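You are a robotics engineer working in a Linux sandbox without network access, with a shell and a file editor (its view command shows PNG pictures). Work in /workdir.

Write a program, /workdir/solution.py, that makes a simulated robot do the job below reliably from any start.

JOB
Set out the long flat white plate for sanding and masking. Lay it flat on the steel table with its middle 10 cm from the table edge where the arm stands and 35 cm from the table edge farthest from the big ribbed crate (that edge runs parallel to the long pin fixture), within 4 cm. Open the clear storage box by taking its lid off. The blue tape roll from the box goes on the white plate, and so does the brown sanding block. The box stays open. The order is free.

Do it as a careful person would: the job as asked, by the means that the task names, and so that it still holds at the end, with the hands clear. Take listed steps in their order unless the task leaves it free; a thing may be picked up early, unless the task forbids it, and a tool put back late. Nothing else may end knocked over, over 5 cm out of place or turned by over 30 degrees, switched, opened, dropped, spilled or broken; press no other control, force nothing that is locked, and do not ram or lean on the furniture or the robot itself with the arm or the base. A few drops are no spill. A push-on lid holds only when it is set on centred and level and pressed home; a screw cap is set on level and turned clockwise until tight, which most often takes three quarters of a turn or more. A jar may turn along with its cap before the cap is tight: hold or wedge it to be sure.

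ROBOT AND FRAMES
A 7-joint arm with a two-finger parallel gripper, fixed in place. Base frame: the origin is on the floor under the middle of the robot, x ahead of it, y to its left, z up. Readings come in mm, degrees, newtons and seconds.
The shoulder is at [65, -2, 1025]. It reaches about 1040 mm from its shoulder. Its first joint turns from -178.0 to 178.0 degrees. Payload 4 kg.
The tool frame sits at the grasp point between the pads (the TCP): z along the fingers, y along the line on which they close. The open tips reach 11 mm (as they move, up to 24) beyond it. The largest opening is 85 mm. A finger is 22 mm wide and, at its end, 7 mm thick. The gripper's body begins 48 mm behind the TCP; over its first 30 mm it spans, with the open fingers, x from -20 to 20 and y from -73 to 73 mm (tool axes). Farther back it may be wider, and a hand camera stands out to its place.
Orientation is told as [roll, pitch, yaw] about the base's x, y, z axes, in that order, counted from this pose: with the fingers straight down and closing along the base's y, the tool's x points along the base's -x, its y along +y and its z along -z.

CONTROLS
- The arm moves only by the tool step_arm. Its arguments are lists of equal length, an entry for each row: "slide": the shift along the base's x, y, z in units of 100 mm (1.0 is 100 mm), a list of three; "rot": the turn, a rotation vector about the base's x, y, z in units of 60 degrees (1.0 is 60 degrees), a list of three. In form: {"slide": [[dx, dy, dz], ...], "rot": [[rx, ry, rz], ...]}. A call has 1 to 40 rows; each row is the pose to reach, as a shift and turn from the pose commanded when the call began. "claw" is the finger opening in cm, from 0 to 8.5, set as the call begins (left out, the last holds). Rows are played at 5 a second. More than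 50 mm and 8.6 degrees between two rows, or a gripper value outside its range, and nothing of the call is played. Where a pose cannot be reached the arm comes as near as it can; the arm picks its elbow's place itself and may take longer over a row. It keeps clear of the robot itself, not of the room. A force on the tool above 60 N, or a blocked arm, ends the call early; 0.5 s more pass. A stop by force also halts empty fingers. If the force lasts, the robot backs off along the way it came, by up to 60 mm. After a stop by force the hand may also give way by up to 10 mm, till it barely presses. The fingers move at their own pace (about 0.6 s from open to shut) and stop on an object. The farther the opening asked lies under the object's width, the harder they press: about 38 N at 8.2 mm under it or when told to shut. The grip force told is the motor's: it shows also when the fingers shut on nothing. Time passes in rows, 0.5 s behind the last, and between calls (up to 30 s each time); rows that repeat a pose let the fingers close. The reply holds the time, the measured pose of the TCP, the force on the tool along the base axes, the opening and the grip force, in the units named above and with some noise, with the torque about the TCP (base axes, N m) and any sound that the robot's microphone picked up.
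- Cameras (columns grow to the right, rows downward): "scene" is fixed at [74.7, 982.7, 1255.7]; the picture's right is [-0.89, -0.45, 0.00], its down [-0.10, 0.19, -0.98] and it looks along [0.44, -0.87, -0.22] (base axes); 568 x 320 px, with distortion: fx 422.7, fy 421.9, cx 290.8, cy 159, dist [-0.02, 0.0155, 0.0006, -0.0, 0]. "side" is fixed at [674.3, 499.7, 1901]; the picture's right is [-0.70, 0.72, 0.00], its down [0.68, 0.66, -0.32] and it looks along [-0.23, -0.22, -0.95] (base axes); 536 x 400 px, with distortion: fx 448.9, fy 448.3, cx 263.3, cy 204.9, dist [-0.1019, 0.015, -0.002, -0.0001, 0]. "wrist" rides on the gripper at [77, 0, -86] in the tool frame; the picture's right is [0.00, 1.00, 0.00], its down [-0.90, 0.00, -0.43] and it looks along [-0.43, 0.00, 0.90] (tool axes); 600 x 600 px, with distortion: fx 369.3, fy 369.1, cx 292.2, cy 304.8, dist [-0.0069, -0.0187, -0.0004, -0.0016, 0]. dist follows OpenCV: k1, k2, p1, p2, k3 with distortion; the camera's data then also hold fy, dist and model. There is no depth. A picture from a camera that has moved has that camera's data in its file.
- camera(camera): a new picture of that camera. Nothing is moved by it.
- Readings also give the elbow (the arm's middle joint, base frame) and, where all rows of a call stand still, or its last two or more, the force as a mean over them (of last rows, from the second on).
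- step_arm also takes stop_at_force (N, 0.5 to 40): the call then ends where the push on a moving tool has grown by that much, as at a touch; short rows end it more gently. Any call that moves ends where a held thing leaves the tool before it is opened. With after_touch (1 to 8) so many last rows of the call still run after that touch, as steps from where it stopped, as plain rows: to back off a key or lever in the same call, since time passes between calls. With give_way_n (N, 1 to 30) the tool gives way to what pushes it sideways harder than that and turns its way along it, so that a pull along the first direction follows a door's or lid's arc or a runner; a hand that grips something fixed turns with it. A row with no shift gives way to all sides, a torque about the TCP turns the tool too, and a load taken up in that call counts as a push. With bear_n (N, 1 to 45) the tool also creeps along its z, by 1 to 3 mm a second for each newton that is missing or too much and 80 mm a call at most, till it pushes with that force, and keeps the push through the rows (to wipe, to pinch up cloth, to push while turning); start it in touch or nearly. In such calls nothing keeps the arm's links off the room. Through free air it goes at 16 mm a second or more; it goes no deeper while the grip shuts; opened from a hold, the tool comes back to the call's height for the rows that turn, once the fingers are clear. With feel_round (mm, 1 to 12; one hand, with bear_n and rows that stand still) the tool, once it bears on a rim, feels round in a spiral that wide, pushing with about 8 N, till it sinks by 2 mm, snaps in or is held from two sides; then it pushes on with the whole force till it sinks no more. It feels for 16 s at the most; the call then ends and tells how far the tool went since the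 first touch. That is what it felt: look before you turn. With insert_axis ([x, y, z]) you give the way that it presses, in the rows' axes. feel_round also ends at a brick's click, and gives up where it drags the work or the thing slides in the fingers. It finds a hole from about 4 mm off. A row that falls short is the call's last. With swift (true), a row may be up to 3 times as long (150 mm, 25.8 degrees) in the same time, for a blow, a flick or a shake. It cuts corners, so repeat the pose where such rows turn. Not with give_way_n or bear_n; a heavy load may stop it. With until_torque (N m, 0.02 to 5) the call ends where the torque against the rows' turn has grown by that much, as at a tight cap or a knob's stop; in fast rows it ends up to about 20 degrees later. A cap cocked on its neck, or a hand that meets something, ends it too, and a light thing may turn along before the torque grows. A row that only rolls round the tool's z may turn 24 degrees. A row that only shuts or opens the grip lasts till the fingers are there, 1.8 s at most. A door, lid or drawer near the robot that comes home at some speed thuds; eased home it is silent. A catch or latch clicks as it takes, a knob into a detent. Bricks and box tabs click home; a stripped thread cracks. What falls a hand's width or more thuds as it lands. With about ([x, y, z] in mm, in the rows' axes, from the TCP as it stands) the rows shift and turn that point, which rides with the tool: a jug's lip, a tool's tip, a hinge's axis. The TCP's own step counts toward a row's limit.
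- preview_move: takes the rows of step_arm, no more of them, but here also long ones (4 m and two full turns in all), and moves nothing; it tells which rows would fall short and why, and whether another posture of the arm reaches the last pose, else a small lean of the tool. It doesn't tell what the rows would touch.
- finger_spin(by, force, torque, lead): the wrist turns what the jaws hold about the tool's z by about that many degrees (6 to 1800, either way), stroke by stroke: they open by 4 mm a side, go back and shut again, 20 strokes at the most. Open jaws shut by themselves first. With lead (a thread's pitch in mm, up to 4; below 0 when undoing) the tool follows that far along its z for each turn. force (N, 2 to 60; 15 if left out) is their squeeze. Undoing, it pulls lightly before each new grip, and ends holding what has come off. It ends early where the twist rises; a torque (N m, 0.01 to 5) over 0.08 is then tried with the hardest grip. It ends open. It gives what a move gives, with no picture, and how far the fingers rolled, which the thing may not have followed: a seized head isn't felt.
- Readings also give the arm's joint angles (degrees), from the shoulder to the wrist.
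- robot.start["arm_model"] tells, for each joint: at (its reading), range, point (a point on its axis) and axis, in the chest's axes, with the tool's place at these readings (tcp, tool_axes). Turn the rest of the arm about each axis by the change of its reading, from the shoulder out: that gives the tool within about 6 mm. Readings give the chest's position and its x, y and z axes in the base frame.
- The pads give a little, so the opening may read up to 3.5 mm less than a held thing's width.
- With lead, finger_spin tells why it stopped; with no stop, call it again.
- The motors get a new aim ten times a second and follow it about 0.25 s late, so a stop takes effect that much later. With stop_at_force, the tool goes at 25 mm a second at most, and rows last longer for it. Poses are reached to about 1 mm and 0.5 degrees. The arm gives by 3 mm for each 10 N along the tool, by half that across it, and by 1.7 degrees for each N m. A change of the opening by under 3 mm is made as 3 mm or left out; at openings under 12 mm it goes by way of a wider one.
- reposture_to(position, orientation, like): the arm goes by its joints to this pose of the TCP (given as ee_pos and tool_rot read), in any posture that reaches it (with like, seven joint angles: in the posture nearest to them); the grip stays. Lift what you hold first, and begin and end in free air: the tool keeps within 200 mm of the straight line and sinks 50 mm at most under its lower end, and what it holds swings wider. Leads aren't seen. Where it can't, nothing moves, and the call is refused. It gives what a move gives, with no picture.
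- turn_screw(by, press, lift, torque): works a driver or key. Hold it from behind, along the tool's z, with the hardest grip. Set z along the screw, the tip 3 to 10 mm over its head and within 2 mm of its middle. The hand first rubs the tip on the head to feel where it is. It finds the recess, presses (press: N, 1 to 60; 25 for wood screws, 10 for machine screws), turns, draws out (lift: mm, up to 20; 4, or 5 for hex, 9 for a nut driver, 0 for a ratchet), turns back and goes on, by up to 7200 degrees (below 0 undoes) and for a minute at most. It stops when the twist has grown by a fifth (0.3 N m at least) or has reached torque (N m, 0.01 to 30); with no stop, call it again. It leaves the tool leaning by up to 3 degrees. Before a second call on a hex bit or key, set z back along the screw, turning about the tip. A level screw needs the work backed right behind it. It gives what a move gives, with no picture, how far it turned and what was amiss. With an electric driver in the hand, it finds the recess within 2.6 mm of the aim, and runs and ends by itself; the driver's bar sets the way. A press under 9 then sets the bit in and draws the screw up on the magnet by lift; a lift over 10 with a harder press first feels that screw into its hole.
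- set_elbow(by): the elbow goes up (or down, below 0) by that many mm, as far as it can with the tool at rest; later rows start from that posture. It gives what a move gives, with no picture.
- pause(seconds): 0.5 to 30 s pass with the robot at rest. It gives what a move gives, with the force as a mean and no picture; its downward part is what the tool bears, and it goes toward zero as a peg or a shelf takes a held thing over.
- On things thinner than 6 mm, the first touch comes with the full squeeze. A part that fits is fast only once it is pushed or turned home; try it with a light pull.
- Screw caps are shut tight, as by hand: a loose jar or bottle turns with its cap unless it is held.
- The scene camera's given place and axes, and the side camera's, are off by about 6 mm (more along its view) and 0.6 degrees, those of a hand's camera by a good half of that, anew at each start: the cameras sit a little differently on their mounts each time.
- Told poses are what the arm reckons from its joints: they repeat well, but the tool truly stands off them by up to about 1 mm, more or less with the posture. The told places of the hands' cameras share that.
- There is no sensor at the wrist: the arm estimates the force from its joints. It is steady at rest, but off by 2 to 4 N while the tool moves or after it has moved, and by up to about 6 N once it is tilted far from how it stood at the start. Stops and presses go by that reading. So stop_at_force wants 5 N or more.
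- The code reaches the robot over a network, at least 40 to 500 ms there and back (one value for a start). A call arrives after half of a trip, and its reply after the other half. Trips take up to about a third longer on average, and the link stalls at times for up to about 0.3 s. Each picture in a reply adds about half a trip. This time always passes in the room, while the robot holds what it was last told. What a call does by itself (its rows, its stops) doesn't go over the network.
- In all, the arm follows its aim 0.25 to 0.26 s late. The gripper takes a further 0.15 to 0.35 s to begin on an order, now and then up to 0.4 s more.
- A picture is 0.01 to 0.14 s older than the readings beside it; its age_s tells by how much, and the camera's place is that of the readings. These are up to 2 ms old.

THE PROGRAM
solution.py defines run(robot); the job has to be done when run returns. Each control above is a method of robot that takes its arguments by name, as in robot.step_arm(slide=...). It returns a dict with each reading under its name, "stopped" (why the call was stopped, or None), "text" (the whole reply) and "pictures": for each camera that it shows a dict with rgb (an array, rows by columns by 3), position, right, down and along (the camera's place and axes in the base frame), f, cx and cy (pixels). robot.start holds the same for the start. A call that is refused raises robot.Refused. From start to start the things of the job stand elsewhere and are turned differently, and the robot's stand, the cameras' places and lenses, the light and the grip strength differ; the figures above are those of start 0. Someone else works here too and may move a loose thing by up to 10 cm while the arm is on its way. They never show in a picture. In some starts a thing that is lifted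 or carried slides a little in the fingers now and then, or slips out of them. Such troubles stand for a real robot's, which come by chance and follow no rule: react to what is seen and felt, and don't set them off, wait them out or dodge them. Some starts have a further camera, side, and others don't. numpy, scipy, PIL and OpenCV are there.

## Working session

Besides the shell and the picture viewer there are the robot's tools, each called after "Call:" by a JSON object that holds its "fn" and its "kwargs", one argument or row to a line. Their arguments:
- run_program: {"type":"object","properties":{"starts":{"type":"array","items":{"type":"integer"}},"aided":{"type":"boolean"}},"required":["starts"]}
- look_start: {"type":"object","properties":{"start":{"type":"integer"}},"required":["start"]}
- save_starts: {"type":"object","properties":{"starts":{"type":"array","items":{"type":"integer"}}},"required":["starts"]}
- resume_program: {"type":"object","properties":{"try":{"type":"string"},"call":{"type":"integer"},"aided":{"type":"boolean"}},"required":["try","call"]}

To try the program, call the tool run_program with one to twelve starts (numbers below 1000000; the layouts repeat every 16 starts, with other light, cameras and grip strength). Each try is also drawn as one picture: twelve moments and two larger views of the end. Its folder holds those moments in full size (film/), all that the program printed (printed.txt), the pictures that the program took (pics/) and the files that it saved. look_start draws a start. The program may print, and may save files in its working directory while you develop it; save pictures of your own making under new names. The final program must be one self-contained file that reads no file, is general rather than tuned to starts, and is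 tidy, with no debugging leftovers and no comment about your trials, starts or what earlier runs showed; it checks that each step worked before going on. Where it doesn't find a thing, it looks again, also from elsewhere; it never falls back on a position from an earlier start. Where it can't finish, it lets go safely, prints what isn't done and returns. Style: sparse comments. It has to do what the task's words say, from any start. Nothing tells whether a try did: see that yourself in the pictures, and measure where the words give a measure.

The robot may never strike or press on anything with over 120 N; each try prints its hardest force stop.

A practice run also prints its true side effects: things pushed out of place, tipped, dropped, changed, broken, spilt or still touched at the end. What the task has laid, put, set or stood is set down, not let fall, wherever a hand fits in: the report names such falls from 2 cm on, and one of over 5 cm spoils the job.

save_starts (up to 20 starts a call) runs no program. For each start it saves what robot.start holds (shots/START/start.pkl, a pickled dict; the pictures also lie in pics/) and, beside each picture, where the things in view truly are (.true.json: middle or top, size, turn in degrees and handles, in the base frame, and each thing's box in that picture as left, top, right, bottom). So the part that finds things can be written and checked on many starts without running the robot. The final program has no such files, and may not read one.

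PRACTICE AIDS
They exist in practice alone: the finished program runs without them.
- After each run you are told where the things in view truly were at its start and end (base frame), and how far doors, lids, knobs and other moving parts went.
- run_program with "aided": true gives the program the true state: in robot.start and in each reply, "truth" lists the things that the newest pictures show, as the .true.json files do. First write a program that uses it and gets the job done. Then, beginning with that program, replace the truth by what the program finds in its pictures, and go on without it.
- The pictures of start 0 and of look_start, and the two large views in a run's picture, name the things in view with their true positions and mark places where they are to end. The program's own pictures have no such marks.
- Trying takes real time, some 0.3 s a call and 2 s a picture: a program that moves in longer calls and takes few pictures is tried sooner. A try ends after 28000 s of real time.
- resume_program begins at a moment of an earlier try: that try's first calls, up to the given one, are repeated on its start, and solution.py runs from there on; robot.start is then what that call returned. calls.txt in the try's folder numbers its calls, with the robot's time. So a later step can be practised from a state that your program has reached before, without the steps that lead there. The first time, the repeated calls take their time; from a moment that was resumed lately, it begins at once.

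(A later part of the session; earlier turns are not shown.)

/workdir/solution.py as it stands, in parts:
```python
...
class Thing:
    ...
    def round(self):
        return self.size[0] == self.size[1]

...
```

Call:
{"fn": "run_program", "kwargs": {
  "starts": [888840,899945,911050,922155,933260,944365,955470,966575]
}}

```text
start 888840: the program ran to its end; ended at 306 s after 165 calls; force stops 0; side effects: none; picture: runs/078_start888840/film.png
truly, at the start (base frame, mm): flat white plate middle [670.0, 61.0, 1038.0], turned 180.0 degrees; bare table strip top [420.0, 295.0, 900.0], turned 180.0 degrees; clear storage box middle [692.0, 66.0, 963.0], turned -174.0 degrees; tape roll middle [701.0, 174.0, 990.0], turned 180.0 degrees; sanding block middle [410.0, 81.0, 933.0], turned 180.0 degrees; steel parts dish middle [410.0, 81.0, 921.0], turned 180.0 degrees; sealed pack of bushes middle [681.0, 173.0, 941.0], turned -174.0 degrees; storage box lid middle [692.0, 66.0, 1026.0], turned -174.0 degrees
truly, at the end (base frame, mm): flat white plate middle [392.0, 550.0, 903.0], turned -90.0 degrees; bare table strip top [420.0, 295.0, 900.0], turned 180.0 degrees; clear storage box middle [693.0, 66.0, 963.0], turned -174.0 degrees; tape roll middle [394.0, 608.0, 918.0], turned 170.0 degrees; sanding block middle [394.0, 474.0, 921.0], turned -90.0 degrees; steel parts dish middle [410.0, 81.0, 921.0], turned 180.0 degrees; storage box lid middle [712.0, 510.0, 908.0], turned -179.0 degrees; sealed pack of bushes middle [681.0, 173.0, 941.0], turned -174.0 degrees
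Interrupted: stopped in row 9: the held thing left the tool; the commanded pose is now the measured one
Interrupted: stopped in row 16: the held thing left the tool; the commanded pose is now the measured one
Done.

start 899945: the program ran to its end; ended at 343 s after 185 calls; force stops 0; side effects: none; picture: runs/078_start899945/film.png
truly, at the start (base frame, mm): flat white plate middle [620.0, 255.0, 1038.0], turned 180.0 degrees; bare table strip top [370.0, 345.0, 900.0], turned 180.0 degrees; clear storage box middle [642.0, 260.0, 963.0], turned -174.0 degrees; tape roll middle [651.0, 368.0, 990.0], turned 180.0 degrees; sanding block middle [360.0, 275.0, 933.0], turned 180.0 degrees; steel parts dish middle [360.0, 275.0, 921.0], turned 180.0 degrees; storage box lid middle [642.0, 260.0, 1026.0], turned -174.0 degrees; sealed pack of bushes middle [642.0, 260.0, 947.0], turned -174.0 degrees; label roll middle [676.0, 179.0, 960.0], turned -174.0 degrees; sealed pack of bushes middle [631.0, 367.0, 941.0], turned -174.0 degrees
truly, at the end (base frame, mm): flat white plate middle [345.0, 599.0, 903.0], turned -90.0 degrees; bare table strip top [370.0, 345.0, 900.0], turned 180.0 degrees; clear storage box middle [643.0, 260.0, 963.0], turned -174.0 degrees; tape roll middle [345.0, 657.0, 918.0], turned -170.0 degrees; sanding block middle [347.0, 524.0, 921.0], turned -90.0 degrees; steel parts dish middle [360.0, 275.0, 921.0], turned 180.0 degrees; sealed pack of bushes middle [631.0, 367.0, 941.0], turned -174.0 degrees; storage box lid middle [588.0, 695.0, 908.0], turned -160.0 degrees; sealed pack of bushes middle [643.0, 260.0, 947.0], turned -174.0 degrees
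Interrupted: stopped in row 7: the held thing left the tool; the commanded pose is now the measured one
Interrupted: stopped in row 7: the held thing left the tool; the commanded pose is now the measured one
Interrupted: stopped in row 5: the held thing left the tool; the commanded pose is now the measured one
Done.

start 911050: the program ran to its end; ended at 286 s after 149 calls; force stops 0; side effects: none; picture: runs/078_start911050/film.png
truly, at the start (base frame, mm): flat white plate middle [738.0, 130.0, 1038.0], turned 180.0 degrees; bare table strip top [420.0, 295.0, 900.0], turned 180.0 degrees; clear storage box middle [760.0, 135.0, 963.0], turned -174.0 degrees; tape roll middle [769.0, 243.0, 990.0], turned 180.0 degrees; sanding block middle [478.0, 150.0, 933.0], turned 180.0 degrees; steel parts dish middle [478.0, 150.0, 921.0], turned 180.0 degrees; storage box lid middle [760.0, 135.0, 1026.0], turned -174.0 degrees
truly, at the end (base frame, mm): flat white plate middle [395.0, 552.0, 903.0], turned -90.0 degrees; bare table strip top [420.0, 295.0, 900.0], turned 180.0 degrees; clear storage box middle [762.0, 134.0, 963.0], turned -174.0 degrees; tape roll middle [398.0, 610.0, 918.0], turned -178.0 degrees; sanding block middle [397.0, 477.0, 921.0], turned -90.0 degrees; steel parts dish middle [478.0, 150.0, 921.0], turned -180.0 degrees; storage box lid middle [649.0, 564.0, 908.0], turned 180.0 degrees
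Interrupted: stopped in row 18: the held thing left the tool; the commanded pose is now the measured one
Done.

start 922155: the program ran to its end; ended at 250 s after 122 calls; force stops 0; side effects: none; picture: runs/078_start922155/film.png
truly, at the start (base frame, mm): flat white plate middle [671.0, 80.0, 1038.0], turned 180.0 degrees; bare table strip top [370.0, 245.0, 900.0], turned 180.0 degrees; clear storage box middle [693.0, 85.0, 963.0], turned -174.0 degrees; tape roll middle [702.0, 193.0, 990.0], turned 180.0 degrees; sanding block middle [411.0, 100.0, 933.0], turned 180.0 degrees; steel parts dish middle [411.0, 100.0, 921.0], turned 180.0 degrees
truly, at the end (base frame, mm): flat white plate middle [345.0, 503.0, 903.0], turned -90.0 degrees; bare table strip top [370.0, 245.0, 900.0], turned 180.0 degrees; clear storage box middle [695.0, 84.0, 963.0], turned -174.0 degrees; tape roll middle [346.0, 561.0, 918.0], turned -173.0 degrees; sanding block middle [346.0, 428.0, 921.0], turned -90.0 degrees; steel parts dish middle [411.0, 100.0, 921.0], turned 180.0 degrees; storage box lid middle [658.0, 523.0, 908.0], turned -180.0 degrees; sealed pack of bushes middle [683.0, 191.0, 941.0], turned -174.0 degrees
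Done.

start 933260: the program ran to its end; ended at 249 s after 122 calls; force stops 0; side effects: none; picture: runs/078_start933260/film.png
truly, at the start (base frame, mm): flat white plate middle [620.0, 215.0, 1038.0], turned 180.0 degrees; bare table strip top [370.0, 345.0, 900.0], turned 180.0 degrees; clear storage box middle [642.0, 220.0, 963.0], turned -174.0 degrees; tape roll middle [651.0, 328.0, 990.0], turned 180.0 degrees; sanding block middle [360.0, 235.0, 933.0], turned 180.0 degrees; steel parts dish middle [360.0, 235.0, 921.0], turned 180.0 degrees
truly, at the end (base frame, mm): flat white plate middle [343.0, 597.0, 903.0], turned -90.0 degrees; bare table strip top [370.0, 345.0, 900.0], turned 180.0 degrees; clear storage box middle [643.0, 220.0, 963.0], turned -174.0 degrees; tape roll middle [346.0, 654.0, 918.0], turned -170.0 degrees; sanding block middle [345.0, 520.0, 921.0], turned -91.0 degrees; steel parts dish middle [360.0, 235.0, 921.0], turned 180.0 degrees; sealed pack of bushes middle [631.0, 327.0, 941.0], turned -174.0 degrees; storage box lid middle [608.0, 673.0, 908.0], turned -160.0 degrees; sealed pack of bushes middle [643.0, 220.0, 947.0], turned -174.0 degrees
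Done.

start 944365: the program ran to its end; ended at 258 s after 122 calls; force stops 0; side effects: none; picture: runs/078_start944365/film.png
truly, at the start (base frame, mm): flat white plate middle [620.0, 189.0, 1038.0], turned 180.0 degrees; bare table strip top [370.0, 295.0, 900.0], turned 180.0 degrees; clear storage box middle [642.0, 194.0, 963.0], turned -174.0 degrees; tape roll middle [651.0, 302.0, 990.0], turned 180.0 degrees; sanding block middle [360.0, 209.0, 933.0], turned 180.0 degrees; steel parts dish middle [360.0, 209.0, 921.0], turned 180.0 degrees
truly, at the end (base frame, mm): flat white plate middle [339.0, 547.0, 903.0], turned -90.0 degrees; bare table strip top [370.0, 295.0, 900.0], turned 180.0 degrees; clear storage box middle [643.0, 194.0, 963.0], turned -174.0 degrees; tape roll middle [338.0, 604.0, 918.0], turned -172.0 degrees; sanding block middle [337.0, 472.0, 921.0], turned -90.0 degrees; steel parts dish middle [360.0, 209.0, 921.0], turned 180.0 degrees; sealed pack of bushes middle [631.0, 301.0, 941.0], turned -174.0 degrees; storage box lid middle [597.0, 628.0, 908.0], turned -170.0 degrees; sealed pack of bushes middle [643.0, 194.0, 947.0], turned -174.0 degrees
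Done.

start 955470: the program ran to its end; ended at 286 s after 122 calls; force stops 0; side effects: none; picture: runs/078_start955470/film.png
truly, at the start (base frame, mm): flat white plate middle [620.0, 47.0, 1038.0], turned 180.0 degrees; bare table strip top [370.0, 245.0, 900.0], turned 180.0 degrees; clear storage box middle [642.0, 52.0, 963.0], turned -174.0 degrees; tape roll middle [651.0, 160.0, 990.0], turned 180.0 degrees; sanding block middle [360.0, 67.0, 933.0], turned 180.0 degrees; storage box lid middle [642.0, 52.0, 1026.0], turned -174.0 degrees; steel parts dish middle [360.0, 67.0, 921.0], turned 180.0 degrees; sealed pack of bushes middle [631.0, 159.0, 941.0], turned -174.0 degrees; sealed pack of bushes middle [642.0, 52.0, 947.0], turned -174.0 degrees; label roll middle [676.0, -29.0, 960.0], turned -174.0 degrees
truly, at the end (base frame, mm): flat white plate middle [342.0, 497.0, 903.0], turned -90.0 degrees; bare table strip top [370.0, 245.0, 900.0], turned 180.0 degrees; clear storage box middle [643.0, 52.0, 963.0], turned -174.0 degrees; tape roll middle [344.0, 554.0, 918.0], turned -174.0 degrees; sanding block middle [344.0, 421.0, 921.0], turned -90.0 degrees; steel parts dish middle [360.0, 67.0, 921.0], turned 180.0 degrees; storage box lid middle [611.0, 490.0, 908.0], turned 179.0 degrees; sealed pack of bushes middle [631.0, 159.0, 941.0], turned -174.0 degrees
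Done.

start 966575: the program ran to its end; ended at 278 s after 122 calls; force stops 0; side effects: none; picture: runs/078_start966575/film.png
truly, at the start (base frame, mm): flat white plate middle [620.0, 194.0, 1038.0], turned 180.0 degrees; bare table strip top [370.0, 245.0, 900.0], turned 180.0 degrees; clear storage box middle [642.0, 199.0, 963.0], turned -174.0 degrees; tape roll middle [651.0, 307.0, 990.0], turned 180.0 degrees; sanding block middle [360.0, 214.0, 933.0], turned 180.0 degrees; steel parts dish middle [360.0, 214.0, 921.0], turned 180.0 degrees
truly, at the end (base frame, mm): flat white plate middle [345.0, 503.0, 903.0], turned -115.0 degrees; bare table strip top [370.0, 245.0, 900.0], turned 180.0 degrees; clear storage box middle [643.0, 199.0, 963.0], turned -174.0 degrees; tape roll middle [371.0, 556.0, 918.0], turned -176.0 degrees; sanding block middle [314.0, 436.0, 921.0], turned -115.0 degrees; steel parts dish middle [360.0, 214.0, 921.0], turned 180.0 degrees; sealed pack of bushes middle [631.0, 306.0, 941.0], turned -174.0 degrees; sealed pack of bushes middle [643.0, 199.0, 947.0], turned -174.0 degrees
Done.
```

View /workdir/runs/077_start800000/film.png

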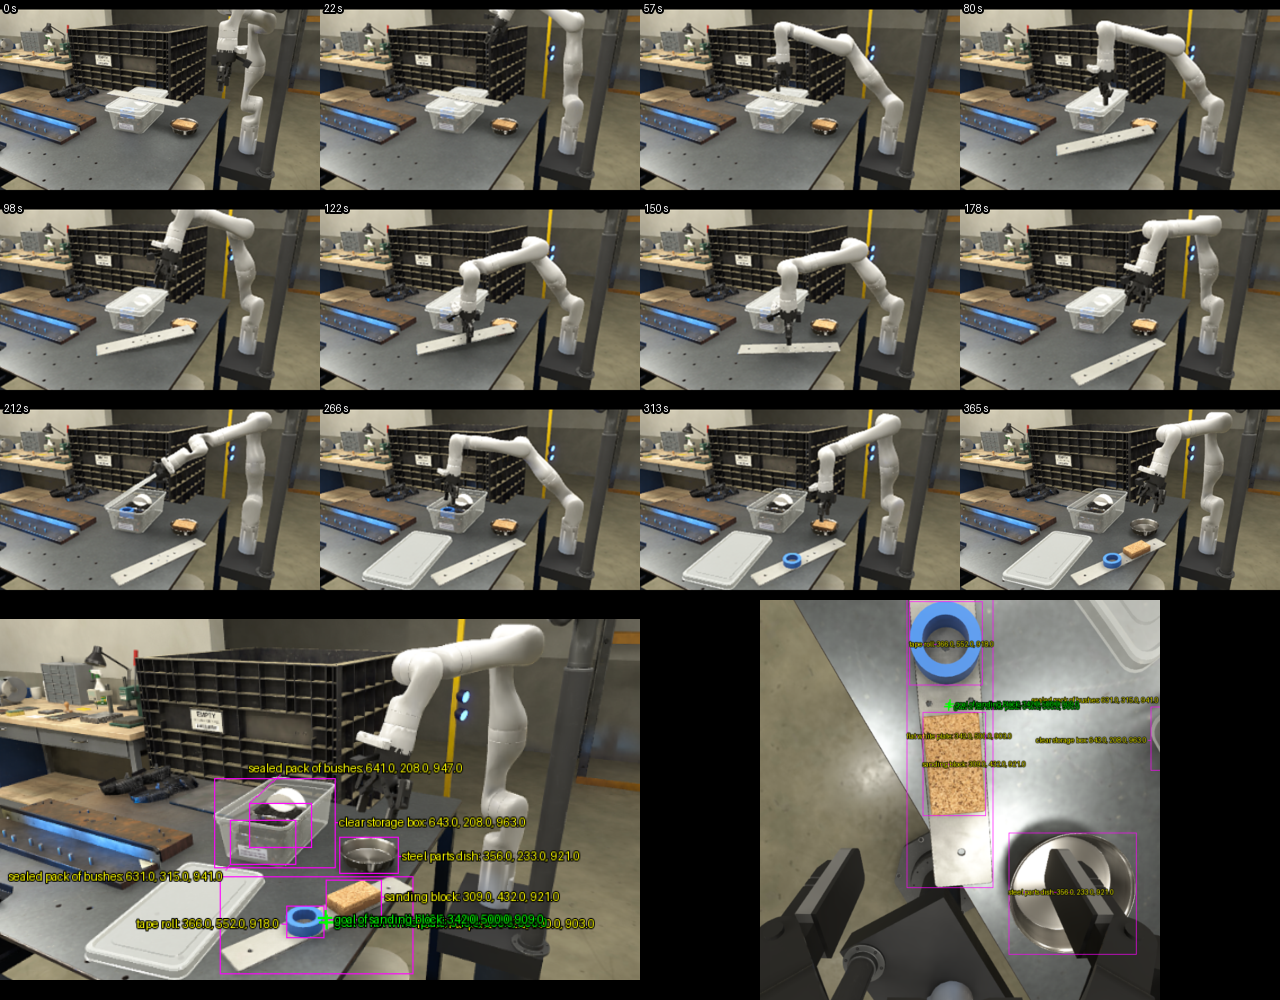

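View /workdir/runs/077_start844420/film.png

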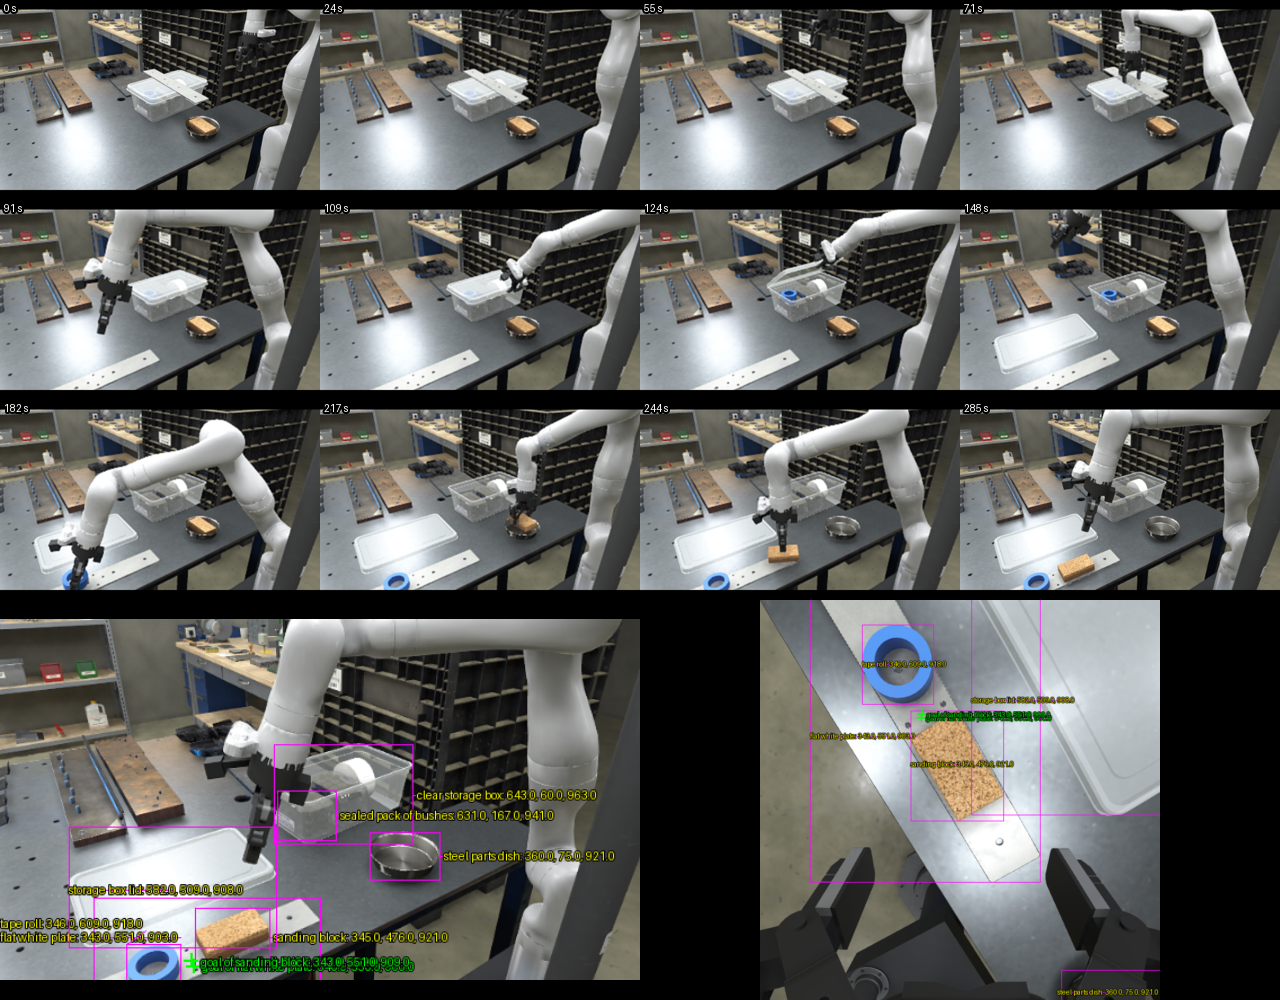

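View /workdir/runs/077_start877735/film.png

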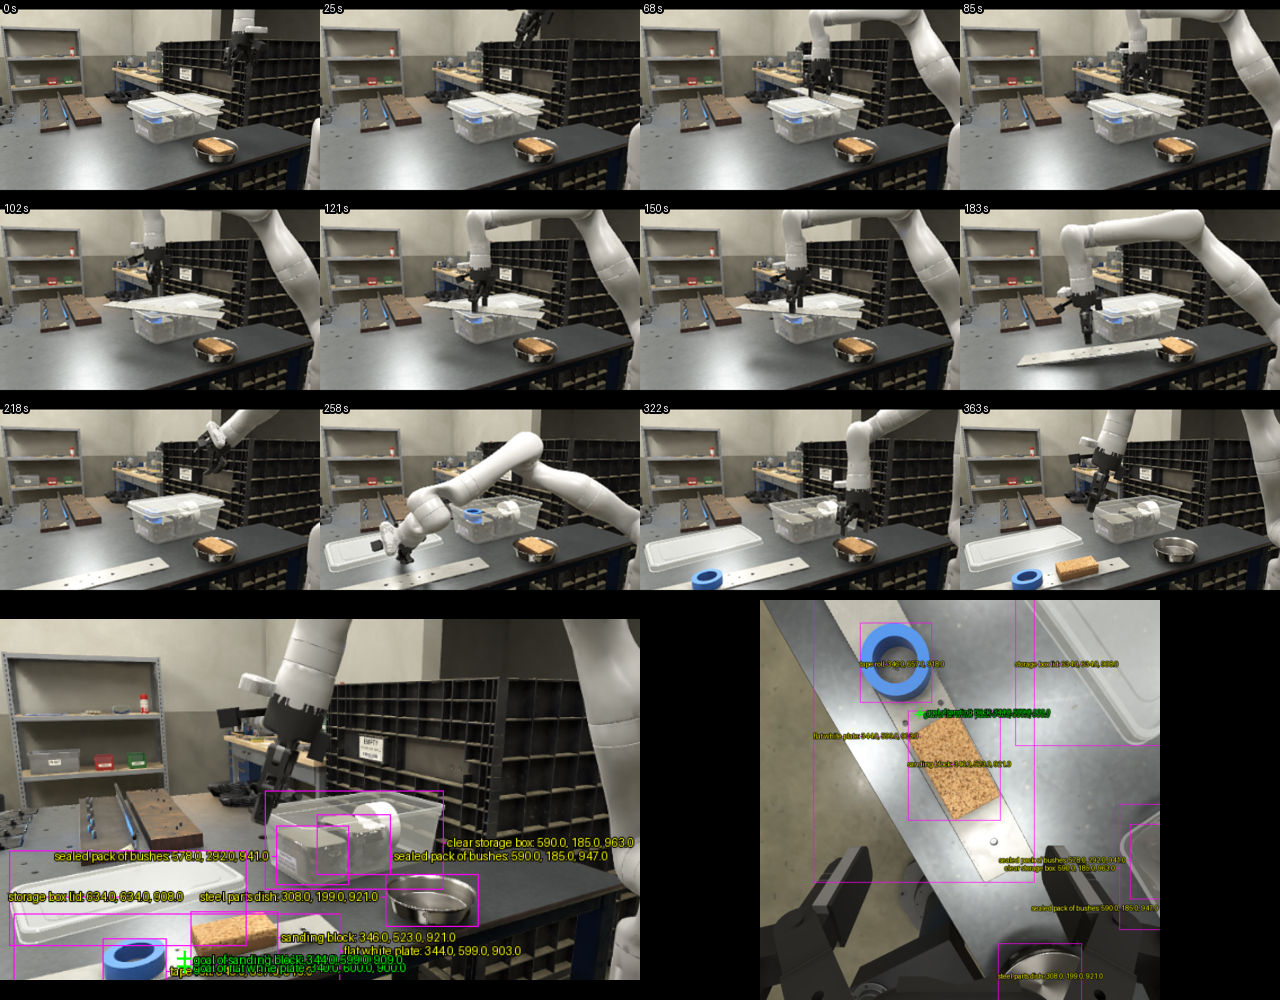

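View /workdir/runs/078_start899945/film.png

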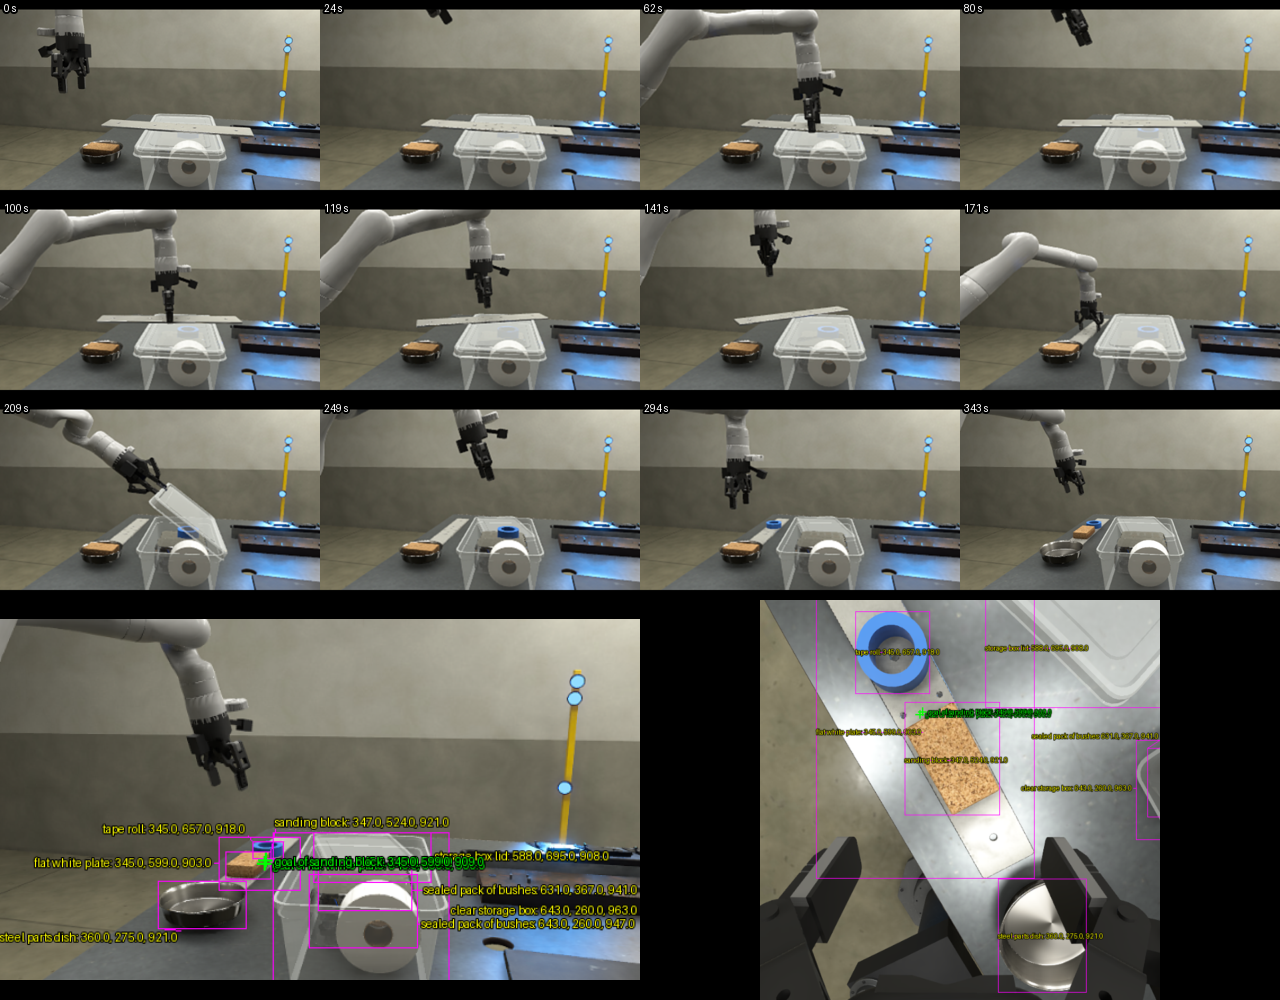

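View /workdir/runs/078_start888840/film.png

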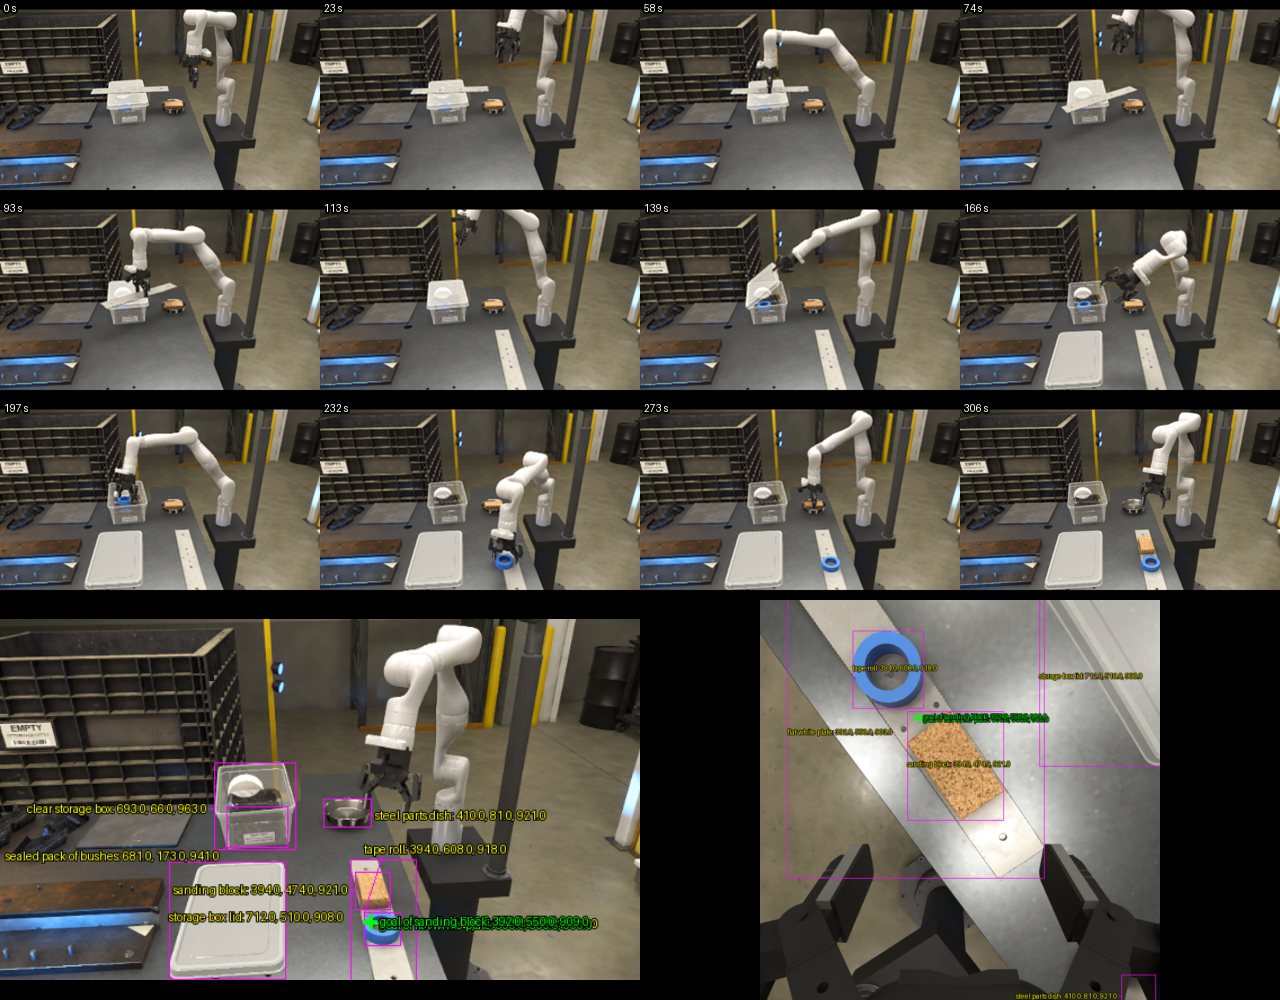

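```bash
cd /workdir && python3 - <<'E'
import glob, numpy as np
from PIL import Image, ImageDraw
ds = sorted(glob.glob('runs/077_*')) + sorted(glob.glob('runs/078_*'))
out = Image.new('RGB', (4*400, 4*400))
for i, d in enumerate(ds):
    im = Image.open(d + '/film.png').convert('RGB')
    w = im.crop((760, 600, 1160, 1000))
    ImageDraw.Draw(w).text((4, 4), d[-6:], fill=(255, 0, 0))
    out.paste(w, (400*(i%4), 400*(i//4)))
out.resize((1280, 1280)).save('ends_v6.png')
ends = {800000:(342,500,370,245),811105:(340,554,370,295),822210:(342,548,370,295),833315:(342,598,370,345),844420:(343,551,370,295),855525:(391,549,420,295),866630:(346,501,370,245),877735:(344,599,370,345),888840:(392,550,420,295),899945:(345,599,370,345),911050:(395,552,420,295),922155:(345,503,370,245),933260:(343,597,370,345),944365:(339,547,370,295),955470:(342,497,370,245),966575:(345,503,370,245)}
print({k: round(float(np.hypot(x-(sx-30), y-(sy+255))),1) for k,(x,y,sx,sy) in ends.items()})
E
cmp solution.py final_v6.py && cmp solution.py runs/078_start966575/solution.py && echo same
```

```text
{800000: 2.0, 811105: 4.0, 822210: 2.8, 833315: 2.8, 844420: 3.2, 855525: 1.4, 866630: 6.1, 877735: 4.1, 888840: 2.0, 899945: 5.1, 911050: 5.4, 922155: 5.8, 933260: 4.2, 944365: 3.2, 955470: 3.6, 966575: 5.8}
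same
```

View /workdir/ends_v6.png

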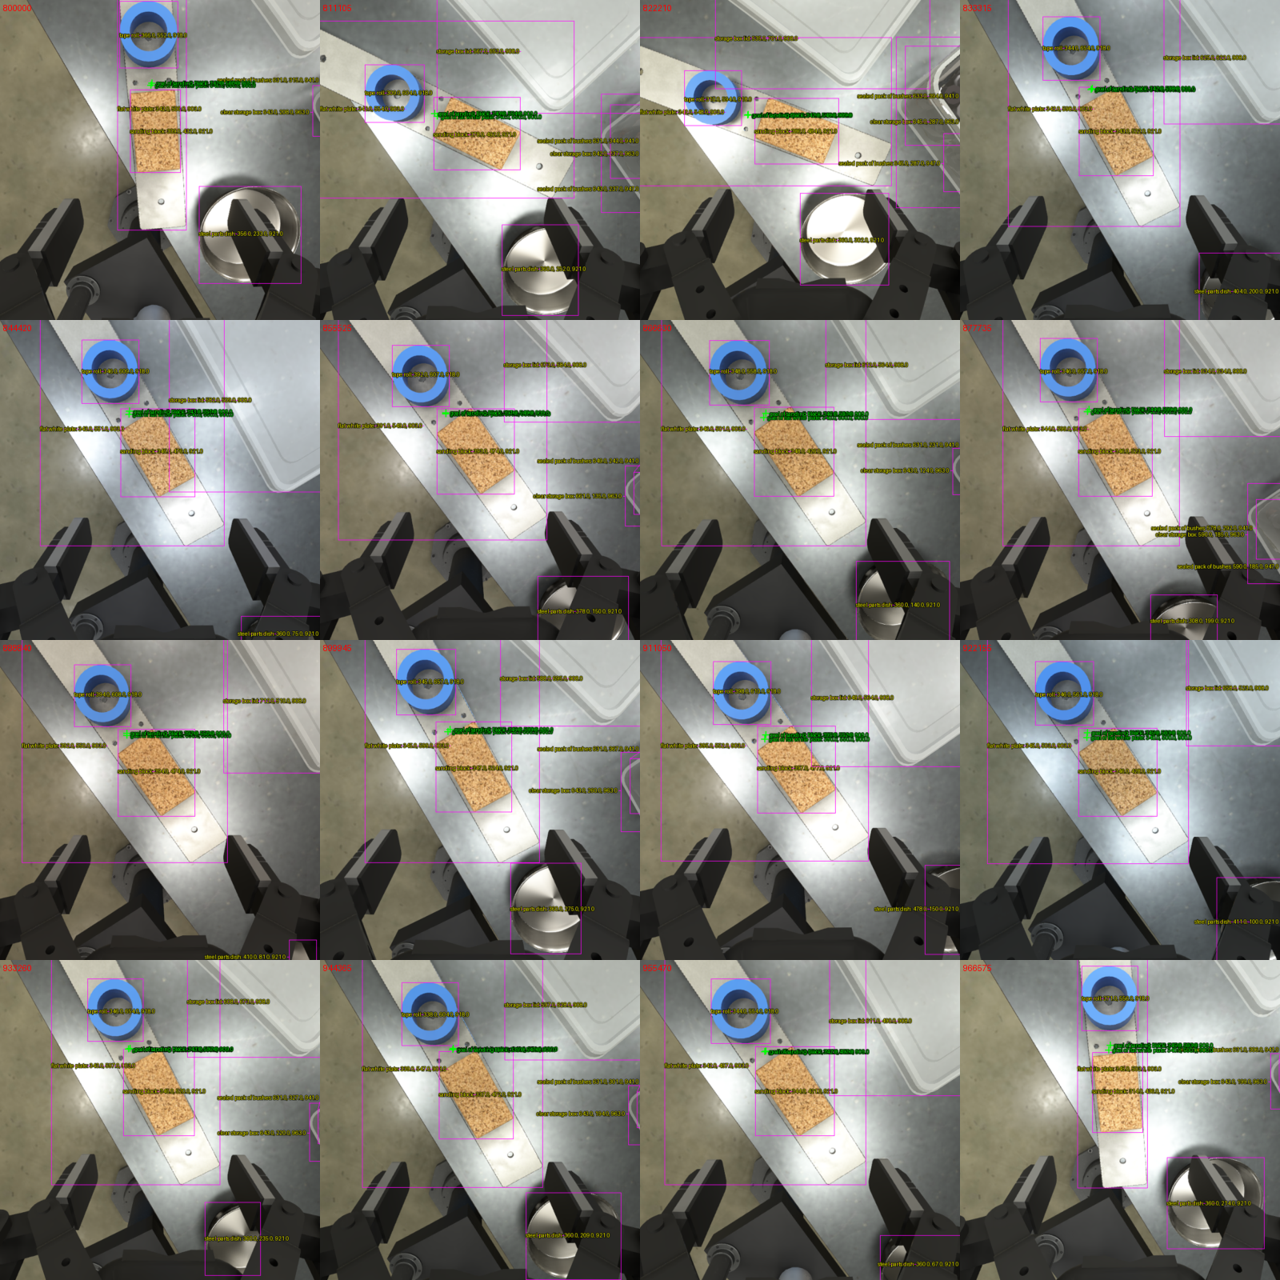

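```bash
cd /workdir && for s in 077_start844420 077_start833315; do echo $s; awk '{printf "%s:%s:%s ", $1,int($2),substr($4,1,4)}' runs/$s/calls.txt | cut -d' ' -f44-78; done; python3 - <<'E'
from PIL import Image
ds=['077_start811105','077_start855525','078_start911050']
out=Image.new('RGB',(1280,3*595))
for i,d in enumerate(ds): out.paste(Image.open(f'/workdir/runs/{d}/film.png').convert('RGB').crop((0,0,1280,595)),(0,595*i))
out.resize((1024,1428)).save('/workdir/slips_v6.png')
E
cmp solution.py final_v6.py && echo final in place
```

```text
077_start844420
44:104:came 45:106:step 46:109:step 47:112:step 48:113:step 49:115:step 50:117:step 51:124:step 52:126:step 53:130:step 54:132:step 55:134:step 56:136:step 57:137:step 58:139:step 59:144:repo 60:146:step 61:147:paus 62:147:came 63:153:step 64:154:paus 65:154:came 66:159:step 67:162:step 68:163:paus 69:163:came 70:167:step 71:169:step 72:171:paus 73:171:came 74:173:step 75:175:step 76:177:step 77:182:step 78:184:step
077_start833315
44:109:came 45:112:step 46:114:step 47:118:step 48:120:step 49:121:step 50:123:step 51:130:step 52:133:step 53:136:step 54:138:step 55:141:step 56:143:step 57:148:step 58:150:step 59:153:step 60:154:step 61:157:step 62:159:step 63:164:repo 64:166:step 65:168:paus 66:168:came 67:172:step 68:173:paus 69:174:came 70:179:step 71:182:step 72:183:paus 73:184:came 74:188:step 75:190:step 76:191:paus 77:192:came 78:194:step
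final in place
```

View /workdir/slips_v6.png

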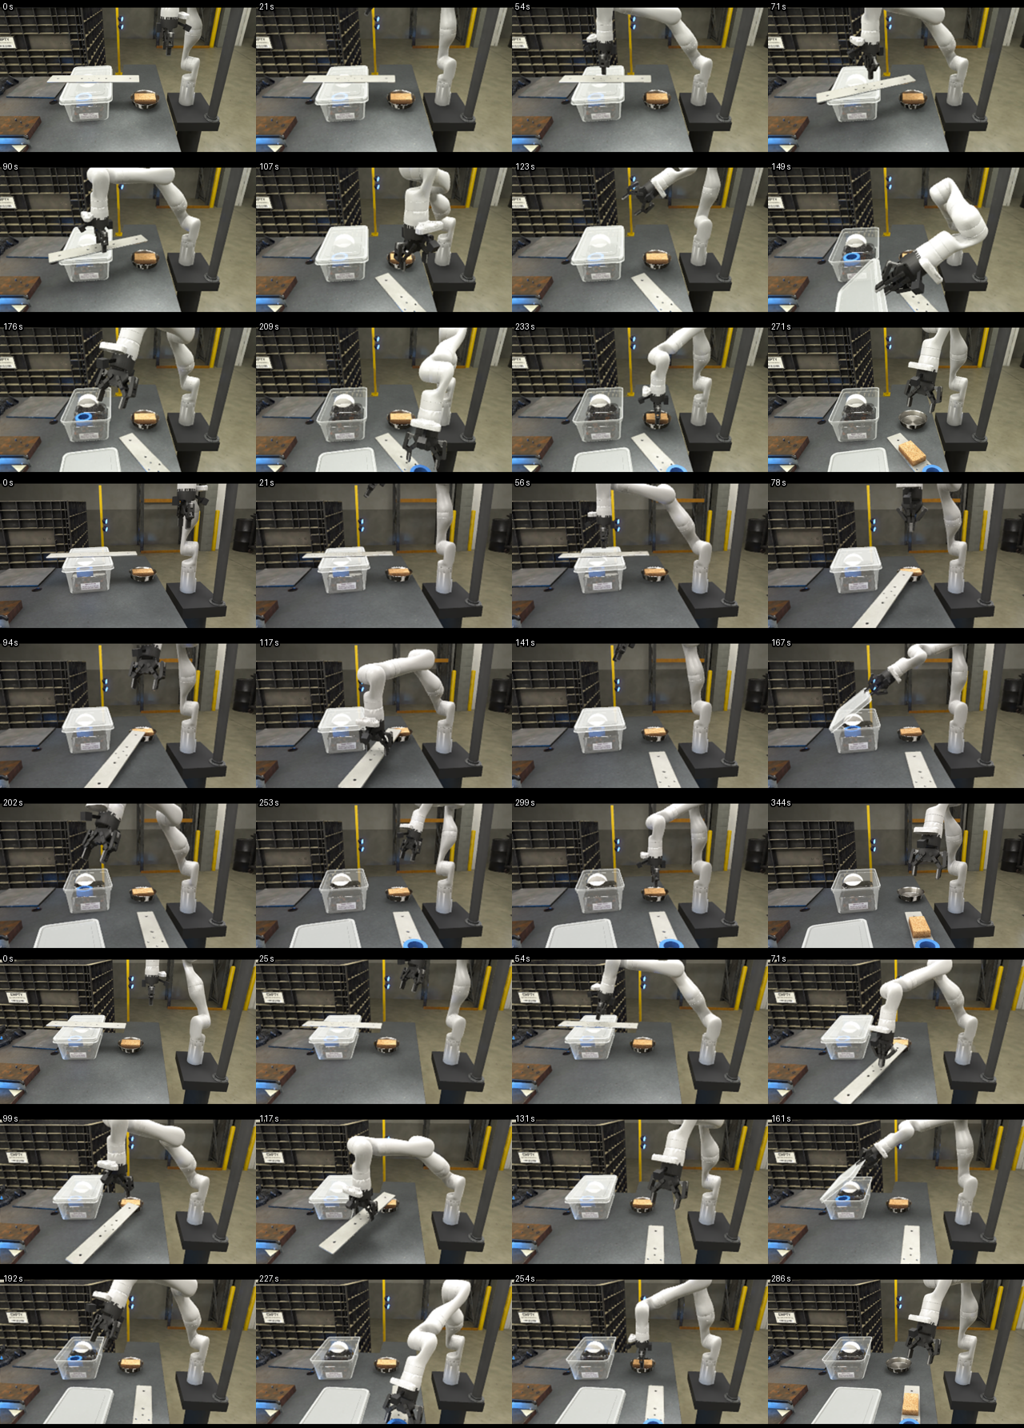

